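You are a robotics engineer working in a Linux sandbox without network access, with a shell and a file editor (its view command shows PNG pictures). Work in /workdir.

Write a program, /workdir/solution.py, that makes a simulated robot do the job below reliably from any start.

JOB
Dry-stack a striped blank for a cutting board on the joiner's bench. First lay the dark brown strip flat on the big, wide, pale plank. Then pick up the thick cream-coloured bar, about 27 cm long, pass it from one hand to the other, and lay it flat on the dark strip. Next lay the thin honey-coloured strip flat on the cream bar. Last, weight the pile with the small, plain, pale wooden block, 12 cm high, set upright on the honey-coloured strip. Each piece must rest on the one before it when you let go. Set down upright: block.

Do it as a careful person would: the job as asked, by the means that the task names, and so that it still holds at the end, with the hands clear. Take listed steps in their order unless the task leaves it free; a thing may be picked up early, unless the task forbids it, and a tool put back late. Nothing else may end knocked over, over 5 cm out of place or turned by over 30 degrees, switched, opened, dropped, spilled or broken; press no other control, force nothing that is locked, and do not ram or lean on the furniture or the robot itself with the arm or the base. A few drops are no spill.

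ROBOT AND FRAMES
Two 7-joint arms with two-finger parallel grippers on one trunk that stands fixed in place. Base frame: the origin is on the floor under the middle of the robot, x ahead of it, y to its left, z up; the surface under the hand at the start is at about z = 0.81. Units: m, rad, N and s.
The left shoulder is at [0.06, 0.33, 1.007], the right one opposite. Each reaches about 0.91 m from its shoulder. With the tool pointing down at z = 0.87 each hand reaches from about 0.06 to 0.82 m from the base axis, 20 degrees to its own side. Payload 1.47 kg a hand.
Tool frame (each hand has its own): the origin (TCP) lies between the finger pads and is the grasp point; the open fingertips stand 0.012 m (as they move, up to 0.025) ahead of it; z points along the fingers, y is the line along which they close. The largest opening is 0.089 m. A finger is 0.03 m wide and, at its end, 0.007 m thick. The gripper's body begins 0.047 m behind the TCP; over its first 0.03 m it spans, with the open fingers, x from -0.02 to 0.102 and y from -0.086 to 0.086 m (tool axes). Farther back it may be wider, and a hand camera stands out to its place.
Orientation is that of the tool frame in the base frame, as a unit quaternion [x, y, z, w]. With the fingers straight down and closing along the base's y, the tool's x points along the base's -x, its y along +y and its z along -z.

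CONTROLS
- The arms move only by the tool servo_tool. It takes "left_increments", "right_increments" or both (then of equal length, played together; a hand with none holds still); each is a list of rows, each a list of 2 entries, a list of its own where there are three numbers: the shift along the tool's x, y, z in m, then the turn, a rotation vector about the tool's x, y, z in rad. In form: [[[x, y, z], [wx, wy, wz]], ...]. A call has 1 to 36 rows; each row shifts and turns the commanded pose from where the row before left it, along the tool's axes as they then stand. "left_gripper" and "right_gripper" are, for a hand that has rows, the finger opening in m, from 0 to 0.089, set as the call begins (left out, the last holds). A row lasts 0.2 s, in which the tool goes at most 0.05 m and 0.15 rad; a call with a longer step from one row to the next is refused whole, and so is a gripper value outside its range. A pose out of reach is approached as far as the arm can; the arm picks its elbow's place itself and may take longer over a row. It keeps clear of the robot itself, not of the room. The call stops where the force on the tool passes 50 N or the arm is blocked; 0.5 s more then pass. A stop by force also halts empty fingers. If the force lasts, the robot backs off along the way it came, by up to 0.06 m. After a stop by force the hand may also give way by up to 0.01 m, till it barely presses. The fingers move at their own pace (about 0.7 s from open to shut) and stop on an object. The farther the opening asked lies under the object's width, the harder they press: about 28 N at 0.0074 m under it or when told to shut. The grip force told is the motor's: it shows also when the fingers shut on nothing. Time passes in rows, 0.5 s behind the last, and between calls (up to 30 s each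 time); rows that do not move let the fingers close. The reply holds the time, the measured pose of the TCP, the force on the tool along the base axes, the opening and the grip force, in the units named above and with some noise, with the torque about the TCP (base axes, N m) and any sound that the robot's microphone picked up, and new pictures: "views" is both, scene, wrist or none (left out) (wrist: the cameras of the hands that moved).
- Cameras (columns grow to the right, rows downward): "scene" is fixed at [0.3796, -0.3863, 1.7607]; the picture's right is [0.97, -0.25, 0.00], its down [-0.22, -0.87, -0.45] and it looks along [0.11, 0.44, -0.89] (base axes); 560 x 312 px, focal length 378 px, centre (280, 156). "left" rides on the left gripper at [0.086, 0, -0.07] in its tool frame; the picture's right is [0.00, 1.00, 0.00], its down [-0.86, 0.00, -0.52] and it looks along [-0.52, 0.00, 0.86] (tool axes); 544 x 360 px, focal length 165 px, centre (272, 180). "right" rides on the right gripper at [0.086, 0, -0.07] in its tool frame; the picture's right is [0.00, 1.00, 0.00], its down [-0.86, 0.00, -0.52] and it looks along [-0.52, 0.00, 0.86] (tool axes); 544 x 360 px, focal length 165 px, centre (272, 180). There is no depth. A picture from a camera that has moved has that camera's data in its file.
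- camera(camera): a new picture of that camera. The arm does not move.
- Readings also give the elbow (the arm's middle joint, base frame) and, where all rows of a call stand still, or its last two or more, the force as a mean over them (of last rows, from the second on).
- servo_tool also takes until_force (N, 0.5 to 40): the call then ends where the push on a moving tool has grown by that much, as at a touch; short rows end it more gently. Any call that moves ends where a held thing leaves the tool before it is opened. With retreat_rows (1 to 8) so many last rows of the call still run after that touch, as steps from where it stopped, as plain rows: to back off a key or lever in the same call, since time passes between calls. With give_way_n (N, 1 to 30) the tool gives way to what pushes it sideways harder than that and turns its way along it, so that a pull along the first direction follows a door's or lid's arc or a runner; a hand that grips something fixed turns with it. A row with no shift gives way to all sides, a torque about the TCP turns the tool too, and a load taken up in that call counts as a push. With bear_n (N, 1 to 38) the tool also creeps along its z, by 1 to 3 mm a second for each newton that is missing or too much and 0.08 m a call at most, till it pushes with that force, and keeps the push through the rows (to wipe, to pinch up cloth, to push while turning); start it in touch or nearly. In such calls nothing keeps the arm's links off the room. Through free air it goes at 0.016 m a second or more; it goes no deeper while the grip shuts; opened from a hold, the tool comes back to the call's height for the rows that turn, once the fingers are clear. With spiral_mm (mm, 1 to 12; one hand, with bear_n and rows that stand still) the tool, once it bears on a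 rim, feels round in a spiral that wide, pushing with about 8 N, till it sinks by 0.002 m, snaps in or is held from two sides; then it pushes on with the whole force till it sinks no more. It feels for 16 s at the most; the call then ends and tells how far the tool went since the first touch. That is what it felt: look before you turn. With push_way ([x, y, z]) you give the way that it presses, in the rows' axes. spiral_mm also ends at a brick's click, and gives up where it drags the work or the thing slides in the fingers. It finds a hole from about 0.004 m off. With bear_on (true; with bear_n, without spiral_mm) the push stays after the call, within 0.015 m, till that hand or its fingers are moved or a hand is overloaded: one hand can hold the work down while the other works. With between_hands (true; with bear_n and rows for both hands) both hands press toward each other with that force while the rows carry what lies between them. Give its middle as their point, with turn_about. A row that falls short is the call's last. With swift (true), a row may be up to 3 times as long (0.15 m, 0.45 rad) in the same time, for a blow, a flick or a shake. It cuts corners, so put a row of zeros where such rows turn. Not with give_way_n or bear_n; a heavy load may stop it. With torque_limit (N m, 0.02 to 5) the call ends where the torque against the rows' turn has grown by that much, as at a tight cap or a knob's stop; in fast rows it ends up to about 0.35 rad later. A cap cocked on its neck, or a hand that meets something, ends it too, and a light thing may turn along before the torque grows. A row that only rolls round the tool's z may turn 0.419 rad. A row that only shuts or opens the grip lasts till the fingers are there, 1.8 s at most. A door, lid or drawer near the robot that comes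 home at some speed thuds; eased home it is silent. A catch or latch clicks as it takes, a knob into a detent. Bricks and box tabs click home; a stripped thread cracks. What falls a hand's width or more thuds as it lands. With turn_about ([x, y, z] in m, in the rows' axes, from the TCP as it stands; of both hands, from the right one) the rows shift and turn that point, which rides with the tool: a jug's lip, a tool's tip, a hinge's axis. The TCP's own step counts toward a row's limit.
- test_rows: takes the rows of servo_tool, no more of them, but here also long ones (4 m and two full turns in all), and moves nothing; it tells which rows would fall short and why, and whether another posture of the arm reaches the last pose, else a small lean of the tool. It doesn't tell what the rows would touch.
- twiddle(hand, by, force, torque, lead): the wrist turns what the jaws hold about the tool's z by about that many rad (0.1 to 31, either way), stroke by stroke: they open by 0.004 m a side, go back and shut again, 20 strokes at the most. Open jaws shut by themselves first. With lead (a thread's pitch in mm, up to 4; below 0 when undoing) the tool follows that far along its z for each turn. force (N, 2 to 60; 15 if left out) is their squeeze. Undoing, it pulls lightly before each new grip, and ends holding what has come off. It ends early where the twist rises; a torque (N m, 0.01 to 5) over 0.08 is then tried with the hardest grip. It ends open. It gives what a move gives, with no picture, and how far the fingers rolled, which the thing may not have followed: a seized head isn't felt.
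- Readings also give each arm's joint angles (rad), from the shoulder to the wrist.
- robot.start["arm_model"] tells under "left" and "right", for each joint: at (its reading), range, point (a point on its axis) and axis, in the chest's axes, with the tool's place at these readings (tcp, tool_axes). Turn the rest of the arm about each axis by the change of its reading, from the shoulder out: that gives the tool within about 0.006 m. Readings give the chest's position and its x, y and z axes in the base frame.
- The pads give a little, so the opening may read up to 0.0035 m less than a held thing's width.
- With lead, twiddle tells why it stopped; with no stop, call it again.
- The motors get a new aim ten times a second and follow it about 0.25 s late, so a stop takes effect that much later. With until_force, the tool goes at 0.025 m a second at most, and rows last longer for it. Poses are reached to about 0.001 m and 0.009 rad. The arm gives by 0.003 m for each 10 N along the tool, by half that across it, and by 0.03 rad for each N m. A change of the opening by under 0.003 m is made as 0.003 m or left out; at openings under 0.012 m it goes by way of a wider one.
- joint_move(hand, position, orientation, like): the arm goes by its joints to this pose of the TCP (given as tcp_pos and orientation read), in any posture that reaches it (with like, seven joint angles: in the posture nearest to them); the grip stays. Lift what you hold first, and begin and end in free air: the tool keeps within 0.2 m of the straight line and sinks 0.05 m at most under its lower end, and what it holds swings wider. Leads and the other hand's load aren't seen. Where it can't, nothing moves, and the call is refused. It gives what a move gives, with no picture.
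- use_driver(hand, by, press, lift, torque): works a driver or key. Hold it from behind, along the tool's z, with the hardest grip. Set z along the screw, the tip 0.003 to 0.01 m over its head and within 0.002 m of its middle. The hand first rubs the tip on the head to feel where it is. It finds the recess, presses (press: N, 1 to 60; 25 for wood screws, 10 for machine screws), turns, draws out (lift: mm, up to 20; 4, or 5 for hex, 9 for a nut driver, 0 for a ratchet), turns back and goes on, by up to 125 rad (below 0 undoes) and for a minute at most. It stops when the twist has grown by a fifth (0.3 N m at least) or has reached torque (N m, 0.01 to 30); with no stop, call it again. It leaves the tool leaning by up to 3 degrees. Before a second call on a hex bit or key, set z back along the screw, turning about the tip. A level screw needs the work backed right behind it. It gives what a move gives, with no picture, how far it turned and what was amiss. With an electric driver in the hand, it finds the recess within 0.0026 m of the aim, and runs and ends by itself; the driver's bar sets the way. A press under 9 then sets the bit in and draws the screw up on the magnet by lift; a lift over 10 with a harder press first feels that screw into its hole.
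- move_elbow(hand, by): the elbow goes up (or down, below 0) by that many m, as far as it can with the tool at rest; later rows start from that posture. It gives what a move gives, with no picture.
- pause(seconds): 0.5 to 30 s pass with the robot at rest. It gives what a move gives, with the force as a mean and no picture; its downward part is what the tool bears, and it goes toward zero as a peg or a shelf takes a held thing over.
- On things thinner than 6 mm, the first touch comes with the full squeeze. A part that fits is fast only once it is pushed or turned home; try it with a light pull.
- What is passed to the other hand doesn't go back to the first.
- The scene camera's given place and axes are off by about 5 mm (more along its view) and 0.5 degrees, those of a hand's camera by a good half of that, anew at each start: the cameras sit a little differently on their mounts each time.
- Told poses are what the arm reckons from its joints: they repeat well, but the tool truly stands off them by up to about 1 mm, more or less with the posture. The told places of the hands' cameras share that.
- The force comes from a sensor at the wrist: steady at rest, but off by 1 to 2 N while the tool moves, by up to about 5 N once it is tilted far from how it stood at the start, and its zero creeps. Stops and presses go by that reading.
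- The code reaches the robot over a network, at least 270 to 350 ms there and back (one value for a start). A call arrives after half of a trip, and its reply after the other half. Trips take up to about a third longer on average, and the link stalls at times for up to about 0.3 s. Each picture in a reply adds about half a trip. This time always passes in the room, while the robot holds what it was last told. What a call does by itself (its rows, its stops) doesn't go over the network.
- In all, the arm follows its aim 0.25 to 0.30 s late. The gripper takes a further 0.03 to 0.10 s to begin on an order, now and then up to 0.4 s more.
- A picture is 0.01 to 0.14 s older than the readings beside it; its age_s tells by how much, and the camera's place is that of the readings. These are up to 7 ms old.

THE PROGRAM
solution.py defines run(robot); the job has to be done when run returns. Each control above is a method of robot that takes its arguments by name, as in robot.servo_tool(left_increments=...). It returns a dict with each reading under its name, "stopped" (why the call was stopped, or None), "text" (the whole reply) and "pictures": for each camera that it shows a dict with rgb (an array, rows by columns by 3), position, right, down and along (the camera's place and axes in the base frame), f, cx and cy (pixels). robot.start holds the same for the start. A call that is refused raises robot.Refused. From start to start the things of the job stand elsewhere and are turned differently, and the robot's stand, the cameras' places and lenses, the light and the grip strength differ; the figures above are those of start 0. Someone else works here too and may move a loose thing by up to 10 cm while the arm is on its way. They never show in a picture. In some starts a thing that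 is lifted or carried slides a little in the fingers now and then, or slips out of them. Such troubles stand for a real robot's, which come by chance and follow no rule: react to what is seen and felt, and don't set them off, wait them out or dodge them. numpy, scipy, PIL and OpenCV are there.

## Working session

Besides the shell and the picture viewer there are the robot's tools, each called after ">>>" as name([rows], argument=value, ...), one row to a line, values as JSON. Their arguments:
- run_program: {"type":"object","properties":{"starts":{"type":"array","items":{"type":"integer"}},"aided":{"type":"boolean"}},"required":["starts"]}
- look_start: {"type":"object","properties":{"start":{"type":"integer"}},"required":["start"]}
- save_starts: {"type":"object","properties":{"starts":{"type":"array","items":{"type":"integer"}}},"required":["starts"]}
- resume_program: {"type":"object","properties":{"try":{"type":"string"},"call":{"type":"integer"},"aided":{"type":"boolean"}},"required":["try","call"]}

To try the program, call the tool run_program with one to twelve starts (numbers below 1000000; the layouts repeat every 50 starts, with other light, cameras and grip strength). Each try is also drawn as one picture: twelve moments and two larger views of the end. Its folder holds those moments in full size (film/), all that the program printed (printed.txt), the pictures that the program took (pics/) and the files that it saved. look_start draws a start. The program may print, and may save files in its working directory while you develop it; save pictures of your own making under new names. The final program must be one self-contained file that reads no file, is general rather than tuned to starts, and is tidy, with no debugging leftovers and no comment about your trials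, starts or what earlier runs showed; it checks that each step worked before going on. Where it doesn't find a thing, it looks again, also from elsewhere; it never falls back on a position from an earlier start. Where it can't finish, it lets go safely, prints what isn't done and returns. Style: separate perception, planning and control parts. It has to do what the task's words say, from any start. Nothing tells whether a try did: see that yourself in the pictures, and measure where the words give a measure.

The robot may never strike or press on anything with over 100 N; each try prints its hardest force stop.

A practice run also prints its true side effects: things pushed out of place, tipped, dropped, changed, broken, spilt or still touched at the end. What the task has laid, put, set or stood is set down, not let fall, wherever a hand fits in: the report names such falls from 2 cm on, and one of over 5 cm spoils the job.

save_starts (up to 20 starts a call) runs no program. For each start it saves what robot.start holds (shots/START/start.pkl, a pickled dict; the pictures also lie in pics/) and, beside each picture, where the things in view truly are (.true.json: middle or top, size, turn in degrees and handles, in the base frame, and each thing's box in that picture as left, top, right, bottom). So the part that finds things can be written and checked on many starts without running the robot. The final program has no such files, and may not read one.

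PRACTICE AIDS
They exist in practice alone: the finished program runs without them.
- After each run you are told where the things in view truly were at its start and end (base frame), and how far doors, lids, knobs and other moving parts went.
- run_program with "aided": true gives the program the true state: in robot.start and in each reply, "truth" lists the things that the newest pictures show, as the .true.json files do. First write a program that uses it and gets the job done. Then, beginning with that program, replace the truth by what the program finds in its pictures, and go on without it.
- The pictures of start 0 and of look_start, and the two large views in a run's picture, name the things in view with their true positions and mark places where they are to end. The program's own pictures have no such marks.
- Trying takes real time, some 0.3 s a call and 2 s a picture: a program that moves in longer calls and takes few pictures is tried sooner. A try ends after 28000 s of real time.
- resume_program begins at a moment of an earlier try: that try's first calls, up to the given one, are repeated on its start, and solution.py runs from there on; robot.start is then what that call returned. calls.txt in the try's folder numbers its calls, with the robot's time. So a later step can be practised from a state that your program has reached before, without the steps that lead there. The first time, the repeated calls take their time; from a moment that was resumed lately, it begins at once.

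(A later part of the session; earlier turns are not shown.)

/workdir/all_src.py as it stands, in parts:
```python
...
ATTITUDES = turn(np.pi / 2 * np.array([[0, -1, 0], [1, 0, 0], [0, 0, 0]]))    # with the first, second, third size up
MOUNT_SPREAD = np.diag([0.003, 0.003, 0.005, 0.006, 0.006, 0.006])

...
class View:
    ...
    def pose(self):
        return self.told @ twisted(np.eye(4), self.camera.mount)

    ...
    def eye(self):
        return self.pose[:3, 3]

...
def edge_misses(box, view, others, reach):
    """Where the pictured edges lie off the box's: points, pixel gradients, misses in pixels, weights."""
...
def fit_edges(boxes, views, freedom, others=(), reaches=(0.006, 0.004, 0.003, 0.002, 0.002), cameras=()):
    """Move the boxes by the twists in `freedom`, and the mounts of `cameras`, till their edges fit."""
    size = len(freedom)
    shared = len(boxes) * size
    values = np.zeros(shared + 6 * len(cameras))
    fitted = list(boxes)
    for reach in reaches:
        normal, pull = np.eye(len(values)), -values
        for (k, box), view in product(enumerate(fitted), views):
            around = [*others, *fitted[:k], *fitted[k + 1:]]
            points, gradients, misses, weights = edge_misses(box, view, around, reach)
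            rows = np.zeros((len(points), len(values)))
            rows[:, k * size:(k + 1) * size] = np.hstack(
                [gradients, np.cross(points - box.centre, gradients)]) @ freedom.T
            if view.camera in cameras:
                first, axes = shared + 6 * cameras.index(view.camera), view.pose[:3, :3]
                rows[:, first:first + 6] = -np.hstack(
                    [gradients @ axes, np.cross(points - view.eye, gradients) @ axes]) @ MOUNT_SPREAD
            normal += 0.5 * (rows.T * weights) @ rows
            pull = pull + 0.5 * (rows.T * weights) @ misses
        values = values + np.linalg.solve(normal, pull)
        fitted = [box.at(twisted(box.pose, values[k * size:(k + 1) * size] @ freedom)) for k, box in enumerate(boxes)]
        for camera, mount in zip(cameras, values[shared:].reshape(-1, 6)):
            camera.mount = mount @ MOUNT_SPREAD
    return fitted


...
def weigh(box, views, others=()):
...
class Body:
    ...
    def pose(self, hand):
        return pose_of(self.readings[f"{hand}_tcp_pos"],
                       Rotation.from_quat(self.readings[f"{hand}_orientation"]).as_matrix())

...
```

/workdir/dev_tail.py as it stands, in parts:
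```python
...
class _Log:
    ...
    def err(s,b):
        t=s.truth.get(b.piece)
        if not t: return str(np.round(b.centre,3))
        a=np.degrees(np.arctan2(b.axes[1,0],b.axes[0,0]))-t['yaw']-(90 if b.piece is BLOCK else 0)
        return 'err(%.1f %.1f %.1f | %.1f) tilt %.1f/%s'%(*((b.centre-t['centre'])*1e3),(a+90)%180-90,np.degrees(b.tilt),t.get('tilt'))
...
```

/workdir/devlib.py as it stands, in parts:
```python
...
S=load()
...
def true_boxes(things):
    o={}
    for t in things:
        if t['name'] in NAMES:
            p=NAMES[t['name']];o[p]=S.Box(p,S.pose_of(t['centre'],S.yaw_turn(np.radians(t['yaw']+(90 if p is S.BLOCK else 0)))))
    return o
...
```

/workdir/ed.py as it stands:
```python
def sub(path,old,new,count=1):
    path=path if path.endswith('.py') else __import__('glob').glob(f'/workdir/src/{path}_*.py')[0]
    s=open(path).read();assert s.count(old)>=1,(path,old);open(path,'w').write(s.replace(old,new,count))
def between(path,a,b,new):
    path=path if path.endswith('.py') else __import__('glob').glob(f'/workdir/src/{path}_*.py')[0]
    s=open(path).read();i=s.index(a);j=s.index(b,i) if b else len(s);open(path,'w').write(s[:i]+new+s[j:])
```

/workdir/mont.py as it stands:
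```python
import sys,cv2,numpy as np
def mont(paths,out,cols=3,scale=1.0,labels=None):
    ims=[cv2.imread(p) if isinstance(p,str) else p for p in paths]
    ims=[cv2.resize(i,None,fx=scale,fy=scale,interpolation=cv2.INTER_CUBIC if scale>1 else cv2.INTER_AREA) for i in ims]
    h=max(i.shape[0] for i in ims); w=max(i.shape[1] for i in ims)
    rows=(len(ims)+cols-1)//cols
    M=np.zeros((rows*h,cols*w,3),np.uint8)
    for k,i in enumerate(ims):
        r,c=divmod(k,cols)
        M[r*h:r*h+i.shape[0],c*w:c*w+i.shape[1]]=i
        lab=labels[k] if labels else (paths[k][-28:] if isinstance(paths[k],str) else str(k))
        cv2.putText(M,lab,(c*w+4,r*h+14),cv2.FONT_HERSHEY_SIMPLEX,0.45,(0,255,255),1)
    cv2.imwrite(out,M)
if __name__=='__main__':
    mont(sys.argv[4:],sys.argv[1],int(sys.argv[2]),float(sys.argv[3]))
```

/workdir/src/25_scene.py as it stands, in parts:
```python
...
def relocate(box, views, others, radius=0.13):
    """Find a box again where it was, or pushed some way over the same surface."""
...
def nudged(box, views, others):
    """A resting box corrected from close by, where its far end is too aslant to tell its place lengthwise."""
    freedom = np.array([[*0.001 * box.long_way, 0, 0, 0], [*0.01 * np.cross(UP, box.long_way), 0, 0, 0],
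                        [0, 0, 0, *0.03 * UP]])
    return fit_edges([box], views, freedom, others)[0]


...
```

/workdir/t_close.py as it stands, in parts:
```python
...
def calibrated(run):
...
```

```bash
cd /workdir && grep -v '^[0-9]*  [.j] ' runs/011_start14/dev.txt | cut -c1-170; echo; grep -v '^[0-9]*  [.j] ' runs/011_start10/dev.txt | cut -c1-170
```

```text
28 find_pieces err(1.1 -1.7 0.0 | -0.1) tilt 0.0/0 e0.60 t0.95 s1.00 =0.60; err(0.2 -0.2 0.0 | -0.4) tilt 0.0/0 e0.37 t0.77 s1.00 =0.37; err(-0.8 -0.9 0.0 | -0.0) tilt 0.
28 bench_front 0.291 [0.2s]
28 plan_pick dark strip right 1.3 w50+13 off+0 lean0 cam- [4.5s]
28 plan_pick dark strip left 1.3 None [3.3s]
30 relocate dark strip 1v moved 1.9 err(-1.1 -1.6 0.0 | -0.1) tilt 0.0/0 e0.43 t0.74 s1.00 =0.43 [0.6s]
33 nudged dark strip moved 0.3 err(-0.9 -1.5 0.0 | -0.0) tilt 0.0/0 e0.45 t0.54 s0.84 =0.38 [0.0s]
38 check_grip right err(-1.5 -1.7 -1.0 | -0.1) tilt 0.1/0 e0.41 t0.34 s0.41 =0.24 [0.0s]
38 plan_put 0.4 [0.5s]
41 check_grip right err(0.8 -0.7 -1.8 | -0.2) tilt 0.2/1 e0.64 t0.62 s0.38 =0.52 [0.1s]
41 relocate plank 2v moved 4.0 err(0.0 -0.4 0.0 | -0.7) tilt 0.0/0 e0.58 t0.85 s0.51 =0.58 [2.3s]
41 nudged plank moved 3.8 err(0.0 -1.1 0.0 | -0.7) tilt 0.0/0 e0.58 t0.85 s0.51 =0.58 [0.1s]
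43 check_grip right err(0.8 -0.8 -1.9 | 0.3) tilt 0.2/1 e0.68 t0.64 s0.38 =0.56 [0.0s]
52 relocate plank 3v moved 2.7 err(1.1 -1.3 0.0 | -0.3) tilt 0.0/0 e0.60 t0.93 s0.82 =0.60 [2.3s]
52 relocate dark strip 3v moved 1.3 err(0.5 -1.9 0.0 | -0.6) tilt 0.0/0 e0.55 t0.87 s1.00 =0.55 [0.9s]
52 ## The dark strip is laid.
52 plan_pick cream bar right 2.3 w60+29 off+35 lean24 camU [6.0s]
52 plan_pick cream bar left 2.3 None [1.3s]
54 relocate cream bar 1v moved 1.0 err(0.2 -0.7 0.0 | 0.1) tilt 0.0/0 e0.55 t0.75 s1.00 =0.55 [0.5s]
57 nudged cream bar moved 0.2 err(0.3 -0.7 0.0 | 0.1) tilt 0.0/0 e0.53 t0.67 s1.00 =0.52 [0.0s]
62 check_grip right err(0.7 -0.2 -0.6 | 0.0) tilt 0.5/0 e0.39 t0.52 s0.80 =0.32 [0.0s]
62 plan_put 0.8 [4.3s]
66 check_grip right err(0.0 0.0 0.2 | 0.2) tilt 0.4/0 e0.55 t0.76 s0.80 =0.55 [0.1s]
66 plan_pick cream bar left 1.2 w60+29 off-20 lean52 camT [1.8s]
69 check_grip right err(0.9 -0.0 0.1 | -0.4) tilt 0.2/0 e0.39 t0.75 s0.81 =0.39 [0.1s]
73 check_grip right err(1.6 -0.1 0.2 | -0.6) tilt 0.6/0 e0.31 t0.71 s0.85 =0.31 [0.1s]
80 plan_put 0.2 [0.4s]
83 check_grip left err(2.8 0.6 1.0 | -0.9) tilt 0.7/0 e0.51 t0.81 s0.50 =0.51 [0.1s]
83 relocate plank 2v moved 2.1 err(2.0 -1.8 0.0 | 0.1) tilt 0.0/0 e0.59 t0.90 s0.37 =0.51 [2.7s]
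83 nudged plank moved 2.0 err(2.1 -1.7 0.0 | 0.1) tilt 0.0/0 e0.59 t0.90 s0.37 =0.51 [0.1s]
83 relocate dark strip 2v moved 5.5 err(1.0 3.5 0.0 | -0.3) tilt 0.0/0 e0.51 t0.65 s0.47 =0.47 [0.8s]
83 nudged dark strip moved 0.5 err(1.0 -1.9 0.0 | -0.5) tilt 0.0/0 e0.30 t0.68 s0.50 =0.29 [0.1s]
85 check_grip left err(3.6 1.2 1.1 | -0.3) tilt 0.5/1 e0.27 t0.80 s0.50 =0.27 [0.0s]
94 relocate plank 3v moved 1.6 err(2.5 -1.6 0.0 | -0.2) tilt 0.0/0 e0.61 t0.92 s0.94 =0.61 [2.6s]
94 relocate cream bar 3v moved 2.7 err(3.1 -1.6 0.0 | 0.0) tilt 0.0/0 e0.35 t0.92 s1.00 =0.35 [0.9s]
94 ## The cream bar is laid.
94 plan_pick honey strip right 3.3 w50+34 off+35 lean34 camT [7.1s]
94 plan_pick honey strip left 3.3 None [1.0s]
96 relocate honey strip 1v moved 1.6 err(0.9 -1.6 0.0 | -0.2) tilt 0.0/0 e0.58 t0.70 s0.73 =0.58 [0.3s]
99 nudged honey strip moved 0.1 err(0.9 -1.5 0.0 | -0.2) tilt 0.0/0 e0.60 t0.75 s0.70 =0.60 [0.0s]
104 check_grip right err(0.4 -1.1 -0.0 | -0.0) tilt 0.4/0 e0.59 t0.57 s0.33 =0.43 [0.0s]
104 plan_put 0.8 [4.4s]
107 check_grip right err(0.9 -1.8 1.0 | -0.3) tilt 1.0/0 e0.47 t0.50 s0.33 =0.31 [0.1s]
107 relocate plank 2v moved 1.4 err(1.8 -0.3 0.0 | -0.2) tilt 0.0/0 e0.62 t0.91 s0.53 =0.62 [1.5s]
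107 nudged plank moved 1.0 err(1.8 -0.9 0.0 | -0.2) tilt 0.0/0 e0.62 t0.91 s0.53 =0.62 [0.0s]
107 relocate cream bar 2v moved 1.8 err(1.3 -1.5 0.0 | -0.2) tilt 0.0/0 e0.38 t0.82 s0.41 =0.34 [0.4s]
107 nudged cream bar moved 1.6 err(1.5 -1.5 0.0 | -0.1) tilt 0.0/0 e0.38 t0.82 s0.41 =0.34 [0.0s]
109 check_grip right err(1.2 -2.3 -0.7 | 0.0) tilt 0.1/1 e0.60 t0.49 s0.32 =0.39 [0.0s]
118 relocate plank 3v moved 1.3 err(0.8 -1.6 0.0 | -0.1) tilt 0.0/0 e0.57 t0.88 s0.69 =0.57 [1.5s]
118 relocate honey strip 3v moved 0.7 err(1.5 -2.4 0.0 | -0.1) tilt 0.0/0 e0.61 t0.75 s0.71 =0.61 [0.4s]
118 ## The honey strip is laid.
118 plan_pick block left 1.6 w70+19 off+0 lean30 camT [0.9s]
118 plan_pick block right 1.6 None [0.3s]
120 relocate block 1v moved 4.1 err(-1.8 2.5 0.0 | 0.7) tilt 0.0/0 e0.45 t0.67 s1.00 =0.44 [0.2s]
123 nudged block moved 0.4 err(-1.6 2.6 0.0 | 0.2) tilt 0.0/0 e0.49 t0.37 s1.00 =0.33 [0.0s]
128 check_grip left err(-1.4 1.0 -0.0 | -0.6) tilt 0.1/0 e0.43 t0.03 s0.43 =0.13 [0.1s]
128 plan_put 0.3 [0.4s]
131 check_grip left err(-2.9 2.8 -3.4 | -0.2) tilt 0.3/0 e0.71 t0.02 s0.30 =0.18 [0.2s]
131 relocate plank 2v moved 0.4 err(0.5 -1.3 0.0 | -0.1) tilt 0.0/0 e0.56 t0.92 s0.61 =0.56 [2.0s]
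131 nudged plank moved 0.3 err(0.5 -1.8 0.0 | -0.1) tilt 0.0/0 e0.56 t0.92 s0.61 =0.56 [0.0s]
131 relocate honey strip 2v moved 54.3 err(79.8 -12.1 0.0 | -0.1) tilt 0.0/0 e0.57 t0.04 s0.59 =0.19 [0.4s]
131 ## Setback: the pile is not as it was.
166 relocate plank 12v moved 0.7 err(1.2 -2.0 0.0 | -0.1) tilt 0.0/0 e0.56 t0.91 s0.88 =0.56 [3.9s]
166 relocate honey strip 12v moved 55.3 err(0.9 -0.7 0.0 | 0.3) tilt 0.0/0 e0.49 t0.74 s1.00 =0.49 [1.7s]
166 relocate plank 12v moved 0.1 err(1.2 -2.0 0.0 | -0.1) tilt 0.0/0 e0.56 t0.90 s1.00 =0.56 [4.7s]
166 relocate block 12v moved 4.6 err(-0.0 -0.2 0.0 | 1.9) tilt 0.0/0 e0.36 t0.81 s1.00 =0.36 [1.4s]
166 plan_pick block left 0.8 w40+34 off+0 lean0 cam- [3.2s]
166 plan_pick block right 0.8 None [0.6s]
168 relocate block 1v moved 3.4 err(2.0 2.4 0.0 | 2.2) tilt 0.0/0 e0.47 t0.87 s1.00 =0.47 [0.4s]
171 nudged block moved 1.4 err(2.9 3.0 0.0 | 0.5) tilt 0.0/0 e0.46 t0.79 s1.00 =0.46 [0.0s]
176 check_grip left err(-0.1 2.8 -0.2 | -0.5) tilt 0.1/0 e0.13 t0.20 s0.03 =0.03 [0.1s]
176 plan_put 0.2 [0.4s]
179 check_grip left err(-0.0 2.2 0.9 | -0.7) tilt 0.1/0 e0.18 t0.17 s0.03 =0.04 [0.2s]
179 relocate plank 2v moved 1.0 err(2.0 -1.9 0.0 | -0.2) tilt 0.0/0 e0.50 t0.89 s0.44 =0.47 [2.3s]
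179 nudged plank moved 1.0 err(2.0 -1.9 0.0 | -0.2) tilt 0.0/0 e0.50 t0.89 s0.44 =0.47 [0.1s]
179 relocate honey strip 2v moved 3.2 err(2.9 1.7 0.0 | -0.2) tilt 0.0/0 e0.55 t0.36 s0.73 =0.36 [0.8s]
179 nudged honey strip moved 2.6 err(2.8 0.8 0.0 | -0.2) tilt 0.0/0 e0.50 t0.35 s0.73 =0.33 [0.0s]
181 check_grip left err(2.7 4.1 -1.3 | -0.0) tilt 1.4/1 e0.54 t0.32 s0.07 =0.19 [0.1s]
190 relocate plank 3v moved 0.5 err(2.3 -1.6 0.0 | -0.2) tilt 0.0/0 e0.60 t0.89 s0.91 =0.60 [2.1s]
190 relocate block 3v moved 1.9 err(2.6 1.6 0.0 | -0.3) tilt 0.0/0 e0.52 t0.91 s1.00 =0.52 [0.6s]
190 ## The block is laid.
190 cpu 156

28 find_pieces err(1.2 -0.6 0.0 | 0.1) tilt 0.0/0 e0.57 t0.96 s0.92 =0.57; err(1.8 -1.2 0.0 | 0.0) tilt 0.0/0 e0.37 t0.86 s1.00 =0.37; err(1.7 -2.5 0.0 | -0.1) tilt 0.0/0
28 bench_front 0.288 [0.2s]
28 plan_pick dark strip right 1.3 w50+13 off+0 lean0 cam- [6.2s]
28 plan_pick dark strip left 1.3 None [3.7s]
30 relocate dark strip 1v moved 9.3 err(-7.1 1.3 0.0 | -0.2) tilt 0.0/0 e0.41 t0.74 s1.00 =0.41 [0.6s]
33 nudged dark strip moved 0.8 err(-7.2 1.7 0.0 | -0.5) tilt 0.0/0 e0.31 t0.51 s0.84 =0.25 [0.0s]
38 check_grip right err(-6.9 -0.2 7.2 | -0.5) tilt 0.5/0 e0.67 t0.42 s0.38 =0.43 [0.0s]
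38 plan_put 10.7 [0.6s]
41 check_grip right err(-0.2 -7.3 6.9 | -0.1) tilt 0.3/0 e0.65 t0.68 s0.41 =0.58 [0.1s]
41 relocate plank 2v moved 2.6 err(-0.5 1.1 0.0 | -0.1) tilt 0.0/0 e0.60 t0.77 s0.46 =0.58 [2.5s]
41 nudged plank moved 1.9 err(-0.3 0.3 0.0 | -0.1) tilt 0.0/0 e0.58 t0.77 s0.46 =0.56 [0.1s]
43 check_grip right err(0.1 -7.6 7.3 | -0.5) tilt 1.8/1 e0.66 t0.65 s0.41 =0.57 [0.0s]
52 relocate plank 3v moved 2.7 err(1.5 1.4 0.0 | 0.3) tilt 0.0/0 e0.45 t0.94 s0.76 =0.45 [2.2s]
52 relocate dark strip 3v moved 1.7 err(-0.9 -6.5 0.0 | -0.7) tilt 0.0/0 e0.70 t0.89 s0.86 =0.70 [0.9s]
52 ## The dark strip is laid.
52 plan_pick cream bar right 2.5 w60+13 off+35 lean24 camU [1.7s]
52 plan_pick cream bar left 2.5 None [1.2s]
53 TRUTH cream bar [0.391, -0.26, 0.821] 0.0 -> [0.397, -0.26, 0.821] 0.0 0
54 TRUTH cream bar [0.397, -0.26, 0.821] 0.0 -> [0.437, -0.257, 0.821] 0.0 0
54 relocate cream bar 1v moved 25.8 err(-18.7 -1.6 0.0 | -0.3) tilt 0.0/0 e0.43 t0.85 s0.82 =0.43 [0.6s]
54 ## Setback: the cream bar is not where it was.
55 TRUTH cream bar [0.437, -0.257, 0.821] 0.0 -> [0.474, -0.255, 0.821] -1.0 0
86 relocate plank 12v moved 2.1 err(1.4 0.0 0.0 | 0.0) tilt 0.0/0 e0.56 t0.96 s0.91 =0.56 [4.4s]
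86 relocate dark strip 12v moved 9.2 err(1.6 2.3 0.0 | -0.7) tilt 0.0/0 e0.45 t0.75 s1.00 =0.45 [2.1s]
86 relocate plank 12v moved 0.0 err(1.5 0.0 0.0 | 0.0) tilt 0.0/0 e0.56 t0.96 s0.91 =0.56 [4.7s]
86 relocate block 12v moved 0.4 err(2.0 -0.0 0.0 | 1.2) tilt 0.0/0 e0.33 t0.95 s1.00 =0.33 [1.9s]
86 relocate honey strip 12v moved 0.7 err(1.3 1.3 0.0 | -0.3) tilt 0.0/0 e0.50 t0.94 s1.00 =0.50 [2.5s]
86 relocate cream bar 12v moved 83.3 err(1.8 -1.3 0.0 | 0.9) tilt 0.0/0 e0.37 t0.93 s1.00 =0.37 [2.3s]
86 plan_pick cream bar right 1.8 w60+29 off-35 lean24 camU [2.7s]
86 plan_pick cream bar left 1.8 None [1.5s]
88 relocate cream bar 1v moved 5.9 err(-3.7 -1.9 0.0 | -0.0) tilt 0.0/0 e0.45 t0.90 s1.00 =0.45 [0.7s]
91 nudged cream bar moved 1.3 err(-4.0 -3.1 0.0 | -0.1) tilt 0.0/0 e0.38 t0.81 s1.00 =0.38 [0.0s]
96 check_grip right err(-5.8 -0.6 5.7 | -0.3) tilt 0.2/0 e0.45 t0.66 s0.65 =0.43 [0.0s]
96 plan_put 1.1 [0.9s]
100 check_grip right err(-0.1 -6.5 5.8 | -0.1) tilt 1.5/2 e0.47 t0.84 s0.73 =0.47 [0.1s]
100 plan_pick cream bar left 1.2 w60+29 off+20 lean53 camT [1.7s]
103 check_grip right err(-0.0 -5.6 5.7 | -0.1) tilt 1.6/2 e0.56 t0.78 s0.74 =0.56 [0.0s]
107 check_grip right err(-0.2 -5.6 5.5 | -0.1) tilt 1.6/2 e0.48 t0.66 s0.76 =0.46 [0.0s]
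114 plan_put 0.2 [0.2s]
117 check_grip left err(-0.2 -6.7 4.5 | 0.2) tilt 1.7/0 e0.41 t0.79 s0.47 =0.40 [0.0s]
117 relocate plank 2v moved 2.6 err(-0.1 1.9 0.0 | 0.2) tilt 0.0/0 e0.66 t0.96 s0.41 =0.60 [2.0s]
117 nudged plank moved 2.3 err(-0.2 1.4 0.0 | 0.2) tilt 0.0/0 e0.65 t0.96 s0.41 =0.59 [0.1s]
117 relocate dark strip 2v moved 1.4 err(1.6 1.1 0.0 | -0.4) tilt 0.0/0 e0.63 t0.75 s0.50 =0.63 [0.6s]
117 nudged dark strip moved 0.8 err(1.7 1.9 0.0 | -0.5) tilt 0.0/0 e0.61 t0.75 s0.50 =0.61 [0.0s]
119 check_grip left err(0.8 -5.9 2.0 | -0.5) tilt 1.6/2 e0.43 t0.80 s0.47 =0.42 [0.0s]
128 relocate plank 3v moved 1.2 err(0.0 1.7 0.0 | 0.0) tilt 0.0/0 e0.67 t0.95 s0.90 =0.67 [1.6s]
128 relocate cream bar 3v moved 5.3 err(1.4 -1.4 0.0 | -0.2) tilt 0.0/0 e0.47 t0.96 s1.00 =0.47 [0.5s]
128 ## The cream bar is laid.
128 plan_pick honey strip right 1.3 w50+34 off+0 lean24 camT [1.7s]
128 plan_pick honey strip left 1.3 None [1.3s]
130 relocate honey strip 1v moved 2.3 err(2.9 -0.4 0.0 | -0.4) tilt 0.0/0 e0.56 t0.66 s1.00 =0.53 [0.5s]
133 nudged honey strip moved 0.5 err(3.3 -0.7 0.0 | -0.4) tilt 0.0/0 e0.44 t0.25 s1.00 =0.24 [0.0s]
138 check_grip right err(1.0 -1.0 7.5 | -0.3) tilt 1.7/0 e0.55 t0.09 s0.47 =0.21 [0.0s]
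138 plan_put 0.5 [0.5s]
139 ## Setback: the right hand was stopped: stopped in row 6 (right hand): the held thing left the tool; the commanded pose is now the measured one.
171 relocate plank 12v moved 2.0 err(1.5 0.3 0.0 | 0.0) tilt 0.0/0 e0.57 t0.93 s0.92 =0.57 [5.4s]
171 relocate cream bar 12v moved 4.0 err(2.1 2.5 0.0 | -0.5) tilt 0.0/0 e0.43 t0.84 s1.00 =0.43 [2.3s]
171 relocate plank 12v moved 0.0 err(1.5 0.3 0.0 | 0.0) tilt 0.0/0 e0.57 t0.93 s0.92 =0.57 [4.2s]
171 relocate block 12v moved 0.0 err(2.0 -0.0 0.0 | 1.1) tilt 0.0/0 e0.33 t0.96 s1.00 =0.33 [1.4s]
171 relocate honey strip 12v moved 40.7 err(1.6 1.2 0.0 | 0.3) tilt 0.0/0 e0.49 t0.93 s1.00 =0.49 [1.9s]
171 plan_pick honey strip right 1.5 w50+34 off+20 lean12 camU [2.6s]
171 plan_pick honey strip left 1.5 None [2.4s]
173 relocate honey strip 1v moved 5.5 err(-3.0 -1.7 0.0 | 0.1) tilt 0.0/0 e0.48 t0.85 s1.00 =0.48 [0.5s]
176 nudged honey strip moved 0.6 err(-3.6 -1.6 0.0 | -0.0) tilt 0.0/0 e0.37 t0.62 s1.00 =0.34 [0.0s]
181 check_grip right err(-4.9 0.6 5.8 | -0.1) tilt 0.3/0 e0.58 t0.50 s0.70 =0.46 [0.0s]
181 plan_put 0.6 [0.3s]
185 check_grip right err(0.9 -4.6 6.0 | -0.4) tilt 0.3/1 e0.46 t0.76 s0.79 =0.46 [0.0s]
185 relocate plank 2v moved 7.6 err(-5.1 1.3 0.0 | -1.1) tilt 0.0/0 e0.52 t0.91 s0.51 =0.52 [1.9s]
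185 nudged plank moved 7.5 err(-4.9 0.8 0.0 | -1.1) tilt 0.0/0 e0.52 t0.91 s0.51 =0.52 [0.1s]
185 relocate cream bar 2v moved 3.5 err(-1.4 2.5 0.0 | -0.8) tilt 0.0/0 e0.33 t0.91 s0.45 =0.31 [0.8s]
185 nudged cream bar moved 3.5 err(-1.4 2.5 0.0 | -0.9) tilt 0.0/0 e0.33 t0.91 s0.45 =0.31 [0.0s]
187 check_grip right err(0.4 -4.9 6.3 | 0.1) tilt 0.3/1 e0.57 t0.74 s0.64 =0.57 [0.0s]
196 relocate plank 3v moved 5.8 err(-1.2 2.0 0.0 | -0.2) tilt 0.0/0 e0.43 t0.95 s0.76 =0.43 [2.5s]
196 relocate honey strip 3v moved 1.7 err(1.3 -2.6 0.0 | 0.2) tilt 0.0/0 e0.49 t0.83 s1.00 =0.49 [0.8s]
196 ## The honey strip is laid.
196 plan_pick block left 3.4 w70+19 off+0 lean42 camU [2.1s]
196 plan_pick block right 1.7 w70+19 off+0 lean42 camT [1.3s]
198 relocate block 1v moved 2.6 err(-0.4 -0.8 0.0 | -0.5) tilt 0.0/0 e0.37 t0.90 s1.00 =0.37 [0.5s]
201 nudged block moved 1.7 err(-1.9 -1.6 0.0 | -0.3) tilt 0.0/0 e0.35 t0.62 s1.00 =0.33 [0.0s]
206 check_grip right err(-1.3 -0.6 6.9 | 0.0) tilt 1.4/0 e0.70 t0.36 s0.47 =0.45 [0.1s]
206 plan_put 0.4 [0.4s]
209 check_grip right err(-1.6 -0.7 5.9 | 0.4) tilt 0.2/1 e0.60 t0.39 s0.47 =0.40 [0.2s]
209 relocate plank 2v moved 13.3 err(-1.3 15.3 0.0 | -0.3) tilt 0.0/0 e0.45 t0.94 s0.56 =0.45 [2.3s]
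209 nudged plank moved 0.7 err(-1.7 1.6 0.0 | -0.3) tilt 0.0/0 e0.45 t0.93 s0.56 =0.45 [0.1s]
209 relocate honey strip 2v moved 38.6 err(-39.2 24.8 0.0 | 0.2) tilt 0.0/0 e0.75 t0.23 s0.05 =0.22 [0.7s]
209 ## Setback: the pile is not as it was.
245 relocate plank 12v moved 3.5 err(1.5 0.1 0.0 | -0.0) tilt 0.0/0 e0.54 t0.93 s0.92 =0.54 [4.6s]
245 relocate honey strip 12v moved 34.4 err(1.5 3.4 0.0 | 0.3) tilt 0.0/0 e0.39 t0.62 s1.00 =0.36 [1.9s]
245 relocate plank 12v moved 0.0 err(1.5 0.1 0.0 | -0.0) tilt 0.0/0 e0.54 t0.94 s0.92 =0.54 [4.4s]
245 relocate block 12v moved 0.8 err(0.7 0.8 0.0 | 0.6) tilt 0.0/0 e0.42 t0.92 s1.00 =0.42 [1.7s]
245 plan_pick block left 0.8 w40+34 off+0 lean0 cam- [3.7s]
245 plan_pick block right 0.8 None [0.6s]
247 relocate block 1v moved 1.5 err(-0.3 -0.4 0.0 | 1.2) tilt 0.0/0 e0.53 t0.91 s1.00 =0.53 [0.4s]
250 nudged block moved 1.3 err(0.8 -0.9 0.0 | 0.0) tilt 0.0/0 e0.50 t0.84 s1.00 =0.50 [0.0s]
255 check_grip left err(0.5 -0.8 0.2 | 0.0) tilt 0.0/0 e0.44 t0.13 s0.03 =0.10 [0.1s]
255 plan_put 0.2 [0.3s]
258 check_grip left err(0.5 -0.1 8.2 | -0.1) tilt 3.3/0 e0.46 t0.50 s0.07 =0.21 [0.2s]
258 relocate plank 2v moved 2.6 err(-0.1 1.8 0.0 | 0.2) tilt 0.0/0 e0.67 t0.95 s0.34 =0.56 [2.5s]
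258 nudged plank moved 2.3 err(-0.1 1.2 0.0 | 0.3) tilt 0.0/0 e0.65 t0.95 s0.34 =0.55 [0.1s]
258 relocate honey strip 2v moved 2.4 err(1.0 1.0 0.0 | 0.5) tilt 0.0/0 e0.57 t0.36 s0.76 =0.38 [0.8s]
258 nudged honey strip moved 1.7 err(1.0 1.8 0.0 | 0.5) tilt 0.0/0 e0.53 t0.36 s0.74 =0.35 [0.0s]
260 check_grip left err(0.9 1.1 11.2 | -0.5) tilt 0.9/3 e0.48 t0.50 s0.03 =0.20 [0.1s]
269 relocate plank 3v moved 1.6 err(-0.2 1.6 0.0 | 0.0) tilt 0.0/0 e0.66 t0.91 s0.78 =0.66 [2.8s]
269 relocate block 3v moved 1.4 err(0.5 -0.1 0.0 | 0.4) tilt 0.0/0 e0.49 t0.94 s1.00 =0.49 [0.6s]
269 ## The block is laid.
269 cpu 200
```

```bash
cd /workdir && cat t_close.py; cat env.sh; cat show.py | head -30
```

```text
"""Evidence of true and displaced beliefs in logged single views."""
from devlib import *
rng=np.random.default_rng(0)
def calibrated(run):
    L=load_log(run);V,cams=log_views(L);idx=sorted(V)
    f=f'runs/{run}/cal.pkl'
    first=[V[i]() for i in idx[:12]]
    if not __import__('os').path.exists(f):
        S.find_pieces(first,list(cams.values()));pickle.dump([c.mount for c in cams.values()],open(f,'wb'))
    for c,m in zip(cams.values(),pickle.load(open(f,'rb'))): c.mount=m
    S.balance_white(first)
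    return L,V,cams
def parts(box,v,others):
    o=S.Outline.of(box,v,others);s=o.strength(v,box.pose)
    return ' '.join('%.2f/%-3d'%(s[o.follows==a].mean() if (o.follows==a).any() else 0,(o.follows==a).sum()) for a in range(3))
if __name__=='__main__':
    run=sys.argv[1];L,V,cams=calibrated(run);piece=getattr(S,sys.argv[2])
    for i in map(int,sys.argv[3:]):
        v=V[i]();tb=v.truth;b=tb[piece];oth=[x for x in tb.values() if x is not b]
        f,=S.fit_edges([b],[v],S.ON_A_SURFACE,oth);e=S.weigh(f,[v],oth)
        r,e2=S.relocate(b,[v],oth)
        print(i,'true',err(f,b),parts(f,v,oth),'e%.2f t%.2f s%.2f'%(e.edges,e.tint,e.seen),'| reloc',err(r,b),'%.2f'%e2.score)
        o=[]
        for d in ((.05,0),(-.05,0),(0,.05),(0,-.025),(.03,.03)):
            g=b.at(S.shifted(b.pose,b.axes@(*d,0)));f,=S.fit_edges([g],[v],S.ON_A_SURFACE,oth);e=S.weigh(f,[v],oth);o.append('e%.2f t%.2f'%(e.edges,e.tint))
        print('      ghosts',*o,sep=' | ')
export OMP_NUM_THREADS=1 OPENBLAS_NUM_THREADS=1
from devlib import *
from mont import mont
T=[];N=[]
for a in sys.argv[2:]:
    if '_' in a: L=load_log(a);continue
    T.append(list(L[int(a)][2]['pictures'].values())[0]['rgb'][...,::-1].copy());N.append(a)
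mont(T,'v/a.png',3 if len(T)>4 else 2,float(sys.argv[1]),labels=N)
```

```bash
cd /workdir && . ./env.sh && cat > t_mount.py <<'E'
"""Mount from the survey against the mount fitted with true boxes in all resting views."""
from t_close import *
def true_mount(views,cam):
    m0=cam.mount.copy()
    for reach in (.008,.006,.004,.003,.002,.002,.002):
        N=np.eye(6);p=np.zeros(6)
        for v in views:
            bs=[b for pc,b in v.truth.items() if abs(b.bottom-.81)<.0015]
            for b in bs:
                pts,g,mi,w=S.edge_misses(b,v,[x for x in v.truth.values() if x is not b],reach);ax=v.pose[:3,:3]
                r=-np.hstack([g@ax,np.cross(pts-v.eye,g)@ax])@S.MOUNT_SPREAD
                N+=.5*(r.T*w)@r;p+=.5*(r.T*w)@mi
        cam.mount=cam.mount+np.linalg.solve(N,p)@S.MOUNT_SPREAD
    m=cam.mount;cam.mount=m0;return m
np.set_printoptions(suppress=True,linewidth=200)
for run in sys.argv[1:]:
    L,V,cams=calibrated(run);vs=[V[i]() for i in sorted(V)[:45]]
    for h,c in cams.items():
        mine=[v for v in vs if v.hand==h]
        print(run,h,'survey',np.round(c.mount*1e3,1),'| truth on survey',np.round(true_mount(mine[:6],c)*1e3,1),'| all',np.round(true_mount(mine,c)*1e3,1),len(mine))
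E
python3 t_mount.py 011_start10 011_start14 011_start25 011_start26 011_start30 011_start38 008_start22 009_start3 009_start9
```

```text
011_start10 left survey [-1.5 -1.4 -1.5 -4.5  1.9 -2.5] | truth on survey [-0.9  0.1 -3.8 -0.3 -0.6 -1.4] | all [-1.2 -0.  -3.6 -0.3 -0.1 -1.1] 18
011_start10 right survey [ 2.6 -1.3  3.3 -5.7 -6.9 -1.2] | truth on survey [ 4.7 -4.5  8.5 -9.  -6.4 -3.1] | all [ 1.6 -1.6 11.   1.5  2.3 -1.1] 27
011_start14 left survey [ 1.1  1.4  1.3  8.2  1.6 -0.4] | truth on survey [ 4.6 -0.5  1.2  4.4  0.3 -2.3] | all [ 4.1 -1.6  1.3  1.8  0.9 -1.9] 17
011_start14 right survey [-0.4  2.4 -2.3  4.5  2.9  2.6] | truth on survey [-0.2  5.5 -3.2 12.7  4.   0.2] | all [-1.8  1.9 -3.2  3.4  7.   0.7] 28
011_start25 left survey [-0.6 -2.1  3.2  2.5  1.  -1.5] | truth on survey [-0.3 -2.3  3.8  3.9  0.7 -0.9] | all [-0.7 -1.8  3.9  5.5  1.1 -1. ] 17
011_start25 right survey [ 2.4  0.3  1.4 -2.4 -3.3 -0.4] | truth on survey [ 2.3  2.6  1.9  3.4 -1.5 -3.7] | all [ 2.4  0.6  2.1 -1.3 -2.1 -2.2] 28
011_start26 left survey [ 2.2  1.4  0.6 -2.1 -2.6 -4.9] | truth on survey [ 2.2  1.7  0.7 -1.8 -2.6 -3.4] | all [ 2.3  1.7  0.7 -1.7 -2.7 -3.3] 22
011_start26 right survey [-1.8  3.2 -1.1  5.1  1.3 -2.6] | truth on survey [-1.9  5.2 -2.2 10.3  1.3 -4.3] | all [-1.6  1.6 -2.6  0.6  0.1 -4.4] 23
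011_start30 left survey [ 0.3 -0.1  1.2 -0.5  0.9  0.5] | truth on survey [ 0.1 -1.3  0.1 -4.2  1.8  3.7] | all [ 0.3 -1.2  0.3 -3.3  1.4  3.4] 22
011_start30 right survey [-0.9 -0.4 -0.6  5.   4.6 -3.1] | truth on survey [-1.3 -0.7 -0.8  8.1  3.8 -7.4] | all [ 2.  -3.9 -1.4 -1.  -4.7 -7.1] 23
011_start38 left survey [-1.8 -0.5  4.2  1.   1.9  2.3] | truth on survey [-1.2 -0.2  5.8  2.4  2.7  2.4] | all [-2.  -1.3  5.8 -0.4  3.6  2.6] 21
011_start38 right survey [-1.9  0.8 -0.6  1.6  1.7  0.3] | truth on survey [-3.   1.5 -1.1  2.9  3.7 -2.3] | all [-2.9  1.1 -1.2  2.1  3.3 -2.4] 24
008_start22 left survey [-0.5  0.6  0.2  0.9  1.  -1.1] | truth on survey [-1.3 -1.  -0.4 -3.7  1.5  0.7] | all [-1.5 -0.1 -0.5 -1.1  1.9  0.4] 18
008_start22 right survey [ 2.2 -0.6  3.   1.2 -1.1 -1.4] | truth on survey [ 2.1 -2.2  3.6 -2.  -0.1 -0.7] | all [ 2.2 -0.4  3.8  2.5  0.3 -1.2] 27
009_start3 left survey [-1.5 -0.3  0.3 -3.9 -1.  -3.4] | truth on survey [-1.1 -0.5  1.6 -5.5 -4.4 -0.7] | all [-1.9  0.2  1.9 -3.3 -2.7 -0.4] 18
009_start3 right survey [-1.9  1.2 -2.1  2.6  5.5 -4.8] | truth on survey [-0.6  2.1 -6.   6.5  0.5 -3.4] | all [-0.5 -0.4 -5.3  1.   0.3 -2.2] 27
009_start9 left survey [-0.4 -0.4  1.8 -2.1  1.  -0. ] | truth on survey [ 0.4 -0.1  0.9 -1.7  0.3  1.3] | all [ 0.4 -1.3  1.7 -2.3 -0.3 -0.9] 21
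009_start9 right survey [-1.9  1.4 -2.3  4.2 -2.1  7.6] | truth on survey [-3.9  1.4 -3.8  4.8 -1.1  4.5] | all [-3.6  1.7 -3.8  5.5 -1.8  4.9] 24
```

```bash
cd /workdir && . ./env.sh && python3 - <<'E'
from ed import *
sub('20',"MOUNT_SPREAD = np.diag([0.003, 0.003, 0.005, 0.006, 0.006, 0.006])","MOUNT_SPREAD = np.array([0.003, 0.003, 0.005, 0.006, 0.006, 0.006])")
sub('20',"values = np.zeros(shared + 6 * len(cameras))","values = np.concatenate([np.zeros(shared), *(camera.mount / MOUNT_SPREAD for camera in cameras)])")
sub('20',"gradients) @ axes]) @ MOUNT_SPREAD","gradients) @ axes]) * MOUNT_SPREAD")
sub('20',"camera.mount = mount @ MOUNT_SPREAD","camera.mount = mount * MOUNT_SPREAD")
sub('t_mount.py',"@ax])@S.MOUNT_SPREAD","@ax])*S.MOUNT_SPREAD");sub('t_mount.py',"(N,p)@S.MOUNT_SPREAD","(N,p)*S.MOUNT_SPREAD")
E
rm runs/*/cal.pkl; (python3 t_mount.py 011_start10 011_start14 011_start25 011_start26 > s1.txt &  python3 t_mount.py 011_start30 011_start38 008_start22 009_start3 009_start9 > s2.txt; wait); cat s1.txt s2.txt
```

```text
011_start10 left survey [-1.3 -0.4 -3.9 -0.9 -0.1 -7.6] | truth on survey [-0.9  0.1 -3.8 -0.2 -0.6 -1.4] | all [-1.3 -0.  -3.6 -0.3 -0.1 -1. ] 18
011_start10 right survey [ 3.6  0.   7.2 -5.3 -7.5 -7.2] | truth on survey [ 4.5 -4.5  8.7 -8.8 -5.8 -2.9] | all [ 1.6 -1.6 11.   1.5  2.3 -1.1] 27
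011_start14 left survey [ 4.6 -0.1  0.5  4.7  0.6 -2.2] | truth on survey [ 4.6 -0.5  1.2  4.5  0.3 -2.3] | all [ 4.  -1.6  1.3  1.8  0.9 -1.9] 17
011_start14 right survey [-0.7  3.  -3.1  5.8  3.9  0.8] | truth on survey [-0.2  5.5 -3.2 12.7  4.   0.1] | all [-1.8  1.9 -3.2  3.4  7.   0.7] 28
011_start25 left survey [-0.9 -2.1  4.   4.5  1.7 -2.4] | truth on survey [-0.3 -2.3  3.8  4.   0.7 -0.9] | all [-0.7 -1.8  3.9  5.5  1.1 -1. ] 17
011_start25 right survey [ 2.2  1.7  2.2  1.  -1.5 -1.9] | truth on survey [ 2.3  2.5  1.9  3.2 -1.7 -3.6] | all [ 2.4  0.6  2.1 -1.3 -2.1 -2.3] 28
011_start26 left survey [ 2.   1.7  0.6 -1.8 -2.4 -5.4] | truth on survey [ 2.2  1.7  0.7 -1.8 -2.6 -3.4] | all [ 2.3  1.7  0.7 -1.7 -2.7 -3.3] 22
011_start26 right survey [-1.6  2.4 -1.9  2.6 -0.4 -2.9] | truth on survey [-1.9  5.1 -2.2 10.   1.3 -4.3] | all [-1.6  1.6 -2.6  0.6  0.1 -4.4] 23
011_start30 left survey [ 0.2 -0.6  1.6 -1.9  1.4  0.9] | truth on survey [ 0.1 -1.3  0.  -4.3  1.8  3.7] | all [ 0.3 -1.2  0.4 -3.3  1.4  3.4] 22
011_start30 right survey [-0.2 -2.  -0.3  4.8  2.4 -5.5] | truth on survey [-1.2 -0.8 -0.8  7.7  3.9 -7.6] | all [ 2.1 -3.9 -1.4 -1.1 -4.7 -7.2] 23
011_start38 left survey [-2.6 -1.   5.6  0.1  4.2  2.5] | truth on survey [-1.2 -0.2  5.8  2.3  2.7  2.4] | all [-2.  -1.3  5.8 -0.4  3.6  2.6] 21
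011_start38 right survey [-2.2  0.6 -0.7  1.   1.8  0.4] | truth on survey [-3.   1.5 -1.1  2.9  3.7 -2.3] | all [-2.9  1.1 -1.2  2.1  3.3 -2.4] 24
008_start22 left survey [-0.3  0.5  0.2  0.5  0.7 -0.7] | truth on survey [-1.3 -1.  -0.4 -3.7  1.5  0.7] | all [-1.5 -0.1 -0.5 -1.1  1.9  0.4] 18
008_start22 right survey [ 1.7 -0.2  4.4  3.4  1.4 -1.2] | truth on survey [ 2.1 -2.1  3.6 -1.7 -0.  -0.7] | all [ 2.2 -0.4  3.8  2.5  0.3 -1.2] 27
009_start3 left survey [-0.7 -0.1  1.6 -3.8 -5.  -3. ] | truth on survey [-1.1 -0.5  1.6 -5.5 -4.4 -0.7] | all [-1.9  0.2  1.9 -3.3 -2.7 -0.4] 18
009_start3 right survey [-0.2  1.3 -5.7  3.5 -0.6 -3.6] | truth on survey [-0.5  2.2 -6.   6.9  0.5 -3.6] | all [-0.5 -0.4 -5.3  0.7  0.3 -2.3] 27
009_start9 left survey [-0.4 -0.6  1.7 -3.1  1.1 -0.1] | truth on survey [ 0.4 -0.1  0.9 -1.7  0.3  1.3] | all [ 0.4 -1.3  1.7 -2.3 -0.3 -0.9] 21
009_start9 right survey [-3.1  0.7 -3.5  3.4 -2.6  9.5] | truth on survey [-3.9  1.5 -3.8  4.9 -1.   4.5] | all [-3.6  1.7 -3.7  5.6 -1.8  4.9] 24
```

```bash
cd /workdir && . ./env.sh && cat > t_gl.py <<'E'
"""Glimpses of the pile in logged runs: the true belief and displaced ones."""
from t_close import *
import re
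ev=lambda e:'e%.2f t%.2f s%.2f=%.2f'%(e.edges,e.tint,e.seen,e.score)
P={p.name:p for p in S.PILE}
for run in sys.argv[1:]:
    L,V,cams=calibrated(run);seen=set()
    for line in open(f'runs/{run}/dev.txt'):
        m=re.match(r'(\d+) relocate (.*) 2v',line)
        if not m or m[2]=='plank': continue
        i=int(m[1]);vs=[V[i-1](),V[i]()];tb={**V[min(V)]().truth}
        for k in sorted(V):
            if k<=i: tb.update(true_boxes(L[k][2].get('truth') or []))
        b=tb[P[m[2]]];oth=[x for x in tb.values() if x is not b]
        n=S.nudged(b,vs,oth);r,e=S.relocate(b,vs,oth)
        print(run,i,m[2],'stay',err(n,b),ev(S.weigh(n,vs,oth)),[ev(S.weigh(n,[v],oth)) for v in vs],'| reloc',err(r,b),ev(e),flush=True)
E
python3 t_gl.py 011_start10 011_start14 011_start25 011_start30 > s1.txt &  python3 t_gl.py 008_start22 009_start3 009_start9 010_start14 011_start38 > s2.txt; wait; cat s1.txt s2.txt; python3 show.py 1.2 011_start14 130 131 011_start10 208 209
```

```text
011_start10 117 dark strip stay (  0.4  -0.2 -0.0) e0.65 t0.75 s0.50=0.65 ['e0.65 t0.75 s0.50=0.65', 'e0.00 t0.50 s0.00=0.00'] | reloc (  0.4  -0.5 -0.0) e0.66 t0.75 s0.50=0.66
011_start10 185 cream bar stay ( -1.3   0.0 -0.7) e0.32 t0.90 s0.45=0.31 ['e0.00 t0.50 s0.00=0.00', 'e0.32 t0.90 s0.45=0.31'] | reloc ( -1.2   0.0 -0.7) e0.32 t0.90 s0.45=0.30
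011_start10 209 honey strip stay ( -6.1   0.1  0.9) e0.71 t0.21 s0.17=0.24 ['e0.00 t0.50 s0.00=0.00', 'e0.71 t0.21 s0.17=0.24'] | reloc ( -6.1   0.2  1.2) e0.71 t0.21 s0.17=0.24
011_start10 258 honey strip stay (  0.5  -0.6  0.6) e0.58 t0.37 s0.76=0.39 ['e0.58 t0.37 s0.76=0.39', 'e0.00 t0.50 s0.00=0.00'] | reloc (  0.5  -0.7  0.6) e0.59 t0.37 s0.76=0.39
011_start14 83 dark strip stay ( -1.6   0.4 -0.3) e0.45 t0.67 s0.49=0.43 ['e0.45 t0.67 s0.49=0.43', 'e0.00 t0.50 s0.00=0.00'] | reloc ( -1.6   2.6 -0.3) e0.52 t0.66 s0.47=0.49
011_start14 107 cream bar stay (  1.4  -0.3  0.1) e0.34 t0.81 s0.41=0.31 ['e0.30 t0.50 s0.15=0.16', 'e0.30 t0.81 s0.41=0.27'] | reloc (  1.5  -0.4  0.1) e0.34 t0.81 s0.41=0.31
011_start14 131 honey strip stay (  0.0   0.0  0.0) e0.00 t0.50 s0.00=0.00 ['e0.00 t0.50 s0.00=0.00', 'e0.00 t0.50 s0.00=0.00'] | reloc ( 78.7 -120.6  0.1) e0.40 t0.01 s0.73=0.13
011_start14 179 honey strip stay ( -0.4   0.5 -0.0) e0.54 t0.37 s0.79=0.37 ['e0.54 t0.37 s0.79=0.37', 'e0.00 t0.50 s0.00=0.00'] | reloc ( -0.4   0.6 -0.0) e0.55 t0.38 s0.79=0.37
011_start25 83 dark strip stay ( -0.9   0.4  0.2) e0.59 t0.77 s0.50=0.59 ['e0.59 t0.77 s0.50=0.59', 'e0.00 t0.50 s0.00=0.00'] | reloc ( -0.8   1.1  0.1) e0.62 t0.77 s0.50=0.62
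011_start25 107 cream bar stay ( -0.1  -0.5  0.2) e0.40 t0.84 s0.41=0.36 ['e0.00 t0.50 s0.00=0.00', 'e0.40 t0.84 s0.41=0.36'] | reloc (  0.1  -1.1  0.3) e0.42 t0.84 s0.41=0.38
011_start25 131 honey strip stay (  0.7  -0.1  0.3) e0.51 t0.24 s0.36=0.24 ['e0.51 t0.24 s0.36=0.24', 'e0.00 t0.50 s0.00=0.00'] | reloc (  0.7  -0.3  0.4) e0.51 t0.25 s0.36=0.24
011_start30 83 dark strip stay ( -1.4   0.2  0.2) e0.44 t0.77 s0.50=0.44 ['e0.44 t0.77 s0.50=0.44', 'e0.00 t0.50 s0.00=0.00'] | reloc ( -1.5   2.7  0.3) e0.55 t0.77 s0.49=0.54
011_start30 107 cream bar stay (  1.0   0.0 -0.5) e0.35 t0.90 s0.50=0.35 ['e0.35 t0.90 s0.50=0.35', 'e0.00 t0.50 s0.00=0.00'] | reloc (  1.2   4.0 -0.6) e0.37 t0.89 s0.50=0.37
011_start30 131 honey strip stay ( -1.4   0.0  0.6) e0.40 t0.50 s0.38=0.28 ['e0.00 t0.50 s0.00=0.00', 'e0.40 t0.50 s0.38=0.28'] | reloc ( -1.4   2.7  0.8) e0.50 t0.50 s0.36=0.34
011_start30 182 honey strip stay (  0.5   1.1  0.6) e0.53 t0.32 s0.74=0.33 ['e0.53 t0.32 s0.74=0.33', 'e0.00 t0.50 s0.00=0.00'] | reloc (  0.5   1.6  0.6) e0.55 t0.32 s0.74=0.34
008_start22 116 dark strip stay ( -2.1   0.5  0.0) e0.47 t0.68 s0.47=0.45 ['e0.47 t0.68 s0.47=0.45', 'e0.00 t0.50 s0.00=0.00'] | reloc ( -2.1   1.6 -0.1) e0.48 t0.68 s0.47=0.46
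008_start22 139 cream bar stay (  0.1   0.5 -0.4) e0.49 t0.82 s0.45=0.46 ['e0.47 t0.50 s0.24=0.28', 'e0.46 t0.82 s0.45=0.43'] | reloc ( -0.2   0.8 -0.6) e0.48 t0.82 s0.45=0.45
008_start22 162 honey strip stay (  1.8   0.2  0.3) e0.42 t0.88 s0.29=0.33 ['e0.42 t0.88 s0.29=0.33', 'e0.00 t0.50 s0.00=0.00'] | reloc (  0.5   1.1  2.2) e0.50 t0.89 s0.27=0.39
009_start3 88 dark strip stay (  1.8  -0.8  0.2) e0.51 t0.67 s0.50=0.50 ['e0.38 t0.50 s0.08=0.18', 'e0.51 t0.67 s0.50=0.49'] | reloc (  1.9  -2.1  0.3) e0.54 t0.66 s0.50=0.52
009_start3 114 cream bar stay (  0.8  -0.2  0.3) e0.42 t0.88 s0.61=0.42 ['e0.37 t0.50 s0.04=0.16', 'e0.39 t0.88 s0.61=0.39'] | reloc (  0.9  -0.4  0.3) e0.42 t0.88 s0.61=0.42
009_start3 140 honey strip stay (  0.6  -0.0  0.3) e0.51 t0.41 s0.52=0.36 ['e0.51 t0.41 s0.52=0.36', 'e0.00 t0.50 s0.00=0.00'] | reloc (  0.5  -0.0  0.4) e0.50 t0.41 s0.52=0.36
009_start9 126 dark strip stay ( -2.9  -0.6  0.3) e0.49 t0.26 s0.43=0.25 ['e0.20 t0.50 s0.04=0.09', 'e0.52 t0.26 s0.39=0.26'] | reloc ( -3.0  -0.7  0.4) e0.49 t0.26 s0.43=0.25
009_start9 197 cream bar stay (  0.7   0.3  0.1) e0.48 t0.86 s0.51=0.48 ['e0.48 t0.86 s0.51=0.48', 'e0.00 t0.50 s0.00=0.00'] | reloc (  0.9   1.6  0.1) e0.53 t0.87 s0.51=0.53
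009_start9 223 honey strip stay (  0.7   0.3  0.4) e0.55 t0.30 s0.52=0.33 ['e0.55 t0.30 s0.52=0.33', 'e0.00 t0.50 s0.00=0.00'] | reloc (  0.7   0.8  0.5) e0.57 t0.30 s0.52=0.34Traceback (most recent call last):
  File "/workdir/t_gl.py", line 7, in <module>
    L,V,cams=calibrated(run);seen=set()
             ~~~~~~~~~~^^^^^
  File "/workdir/t_close.py", line 5, in calibrated
    L=load_log(run);V,cams=log_views(L);idx=sorted(V)
  File "/workdir/devlib.py", line 52, in load_log
    L=pickle.load(open(f'runs/{run}/log.pkl','rb'))
                  ~~~~^^^^^^^^^^^^^^^^^^^^^^^^^^^^
FileNotFoundError: [Errno 2] No such file or directory: 'runs/010_start14/log.pkl'
```

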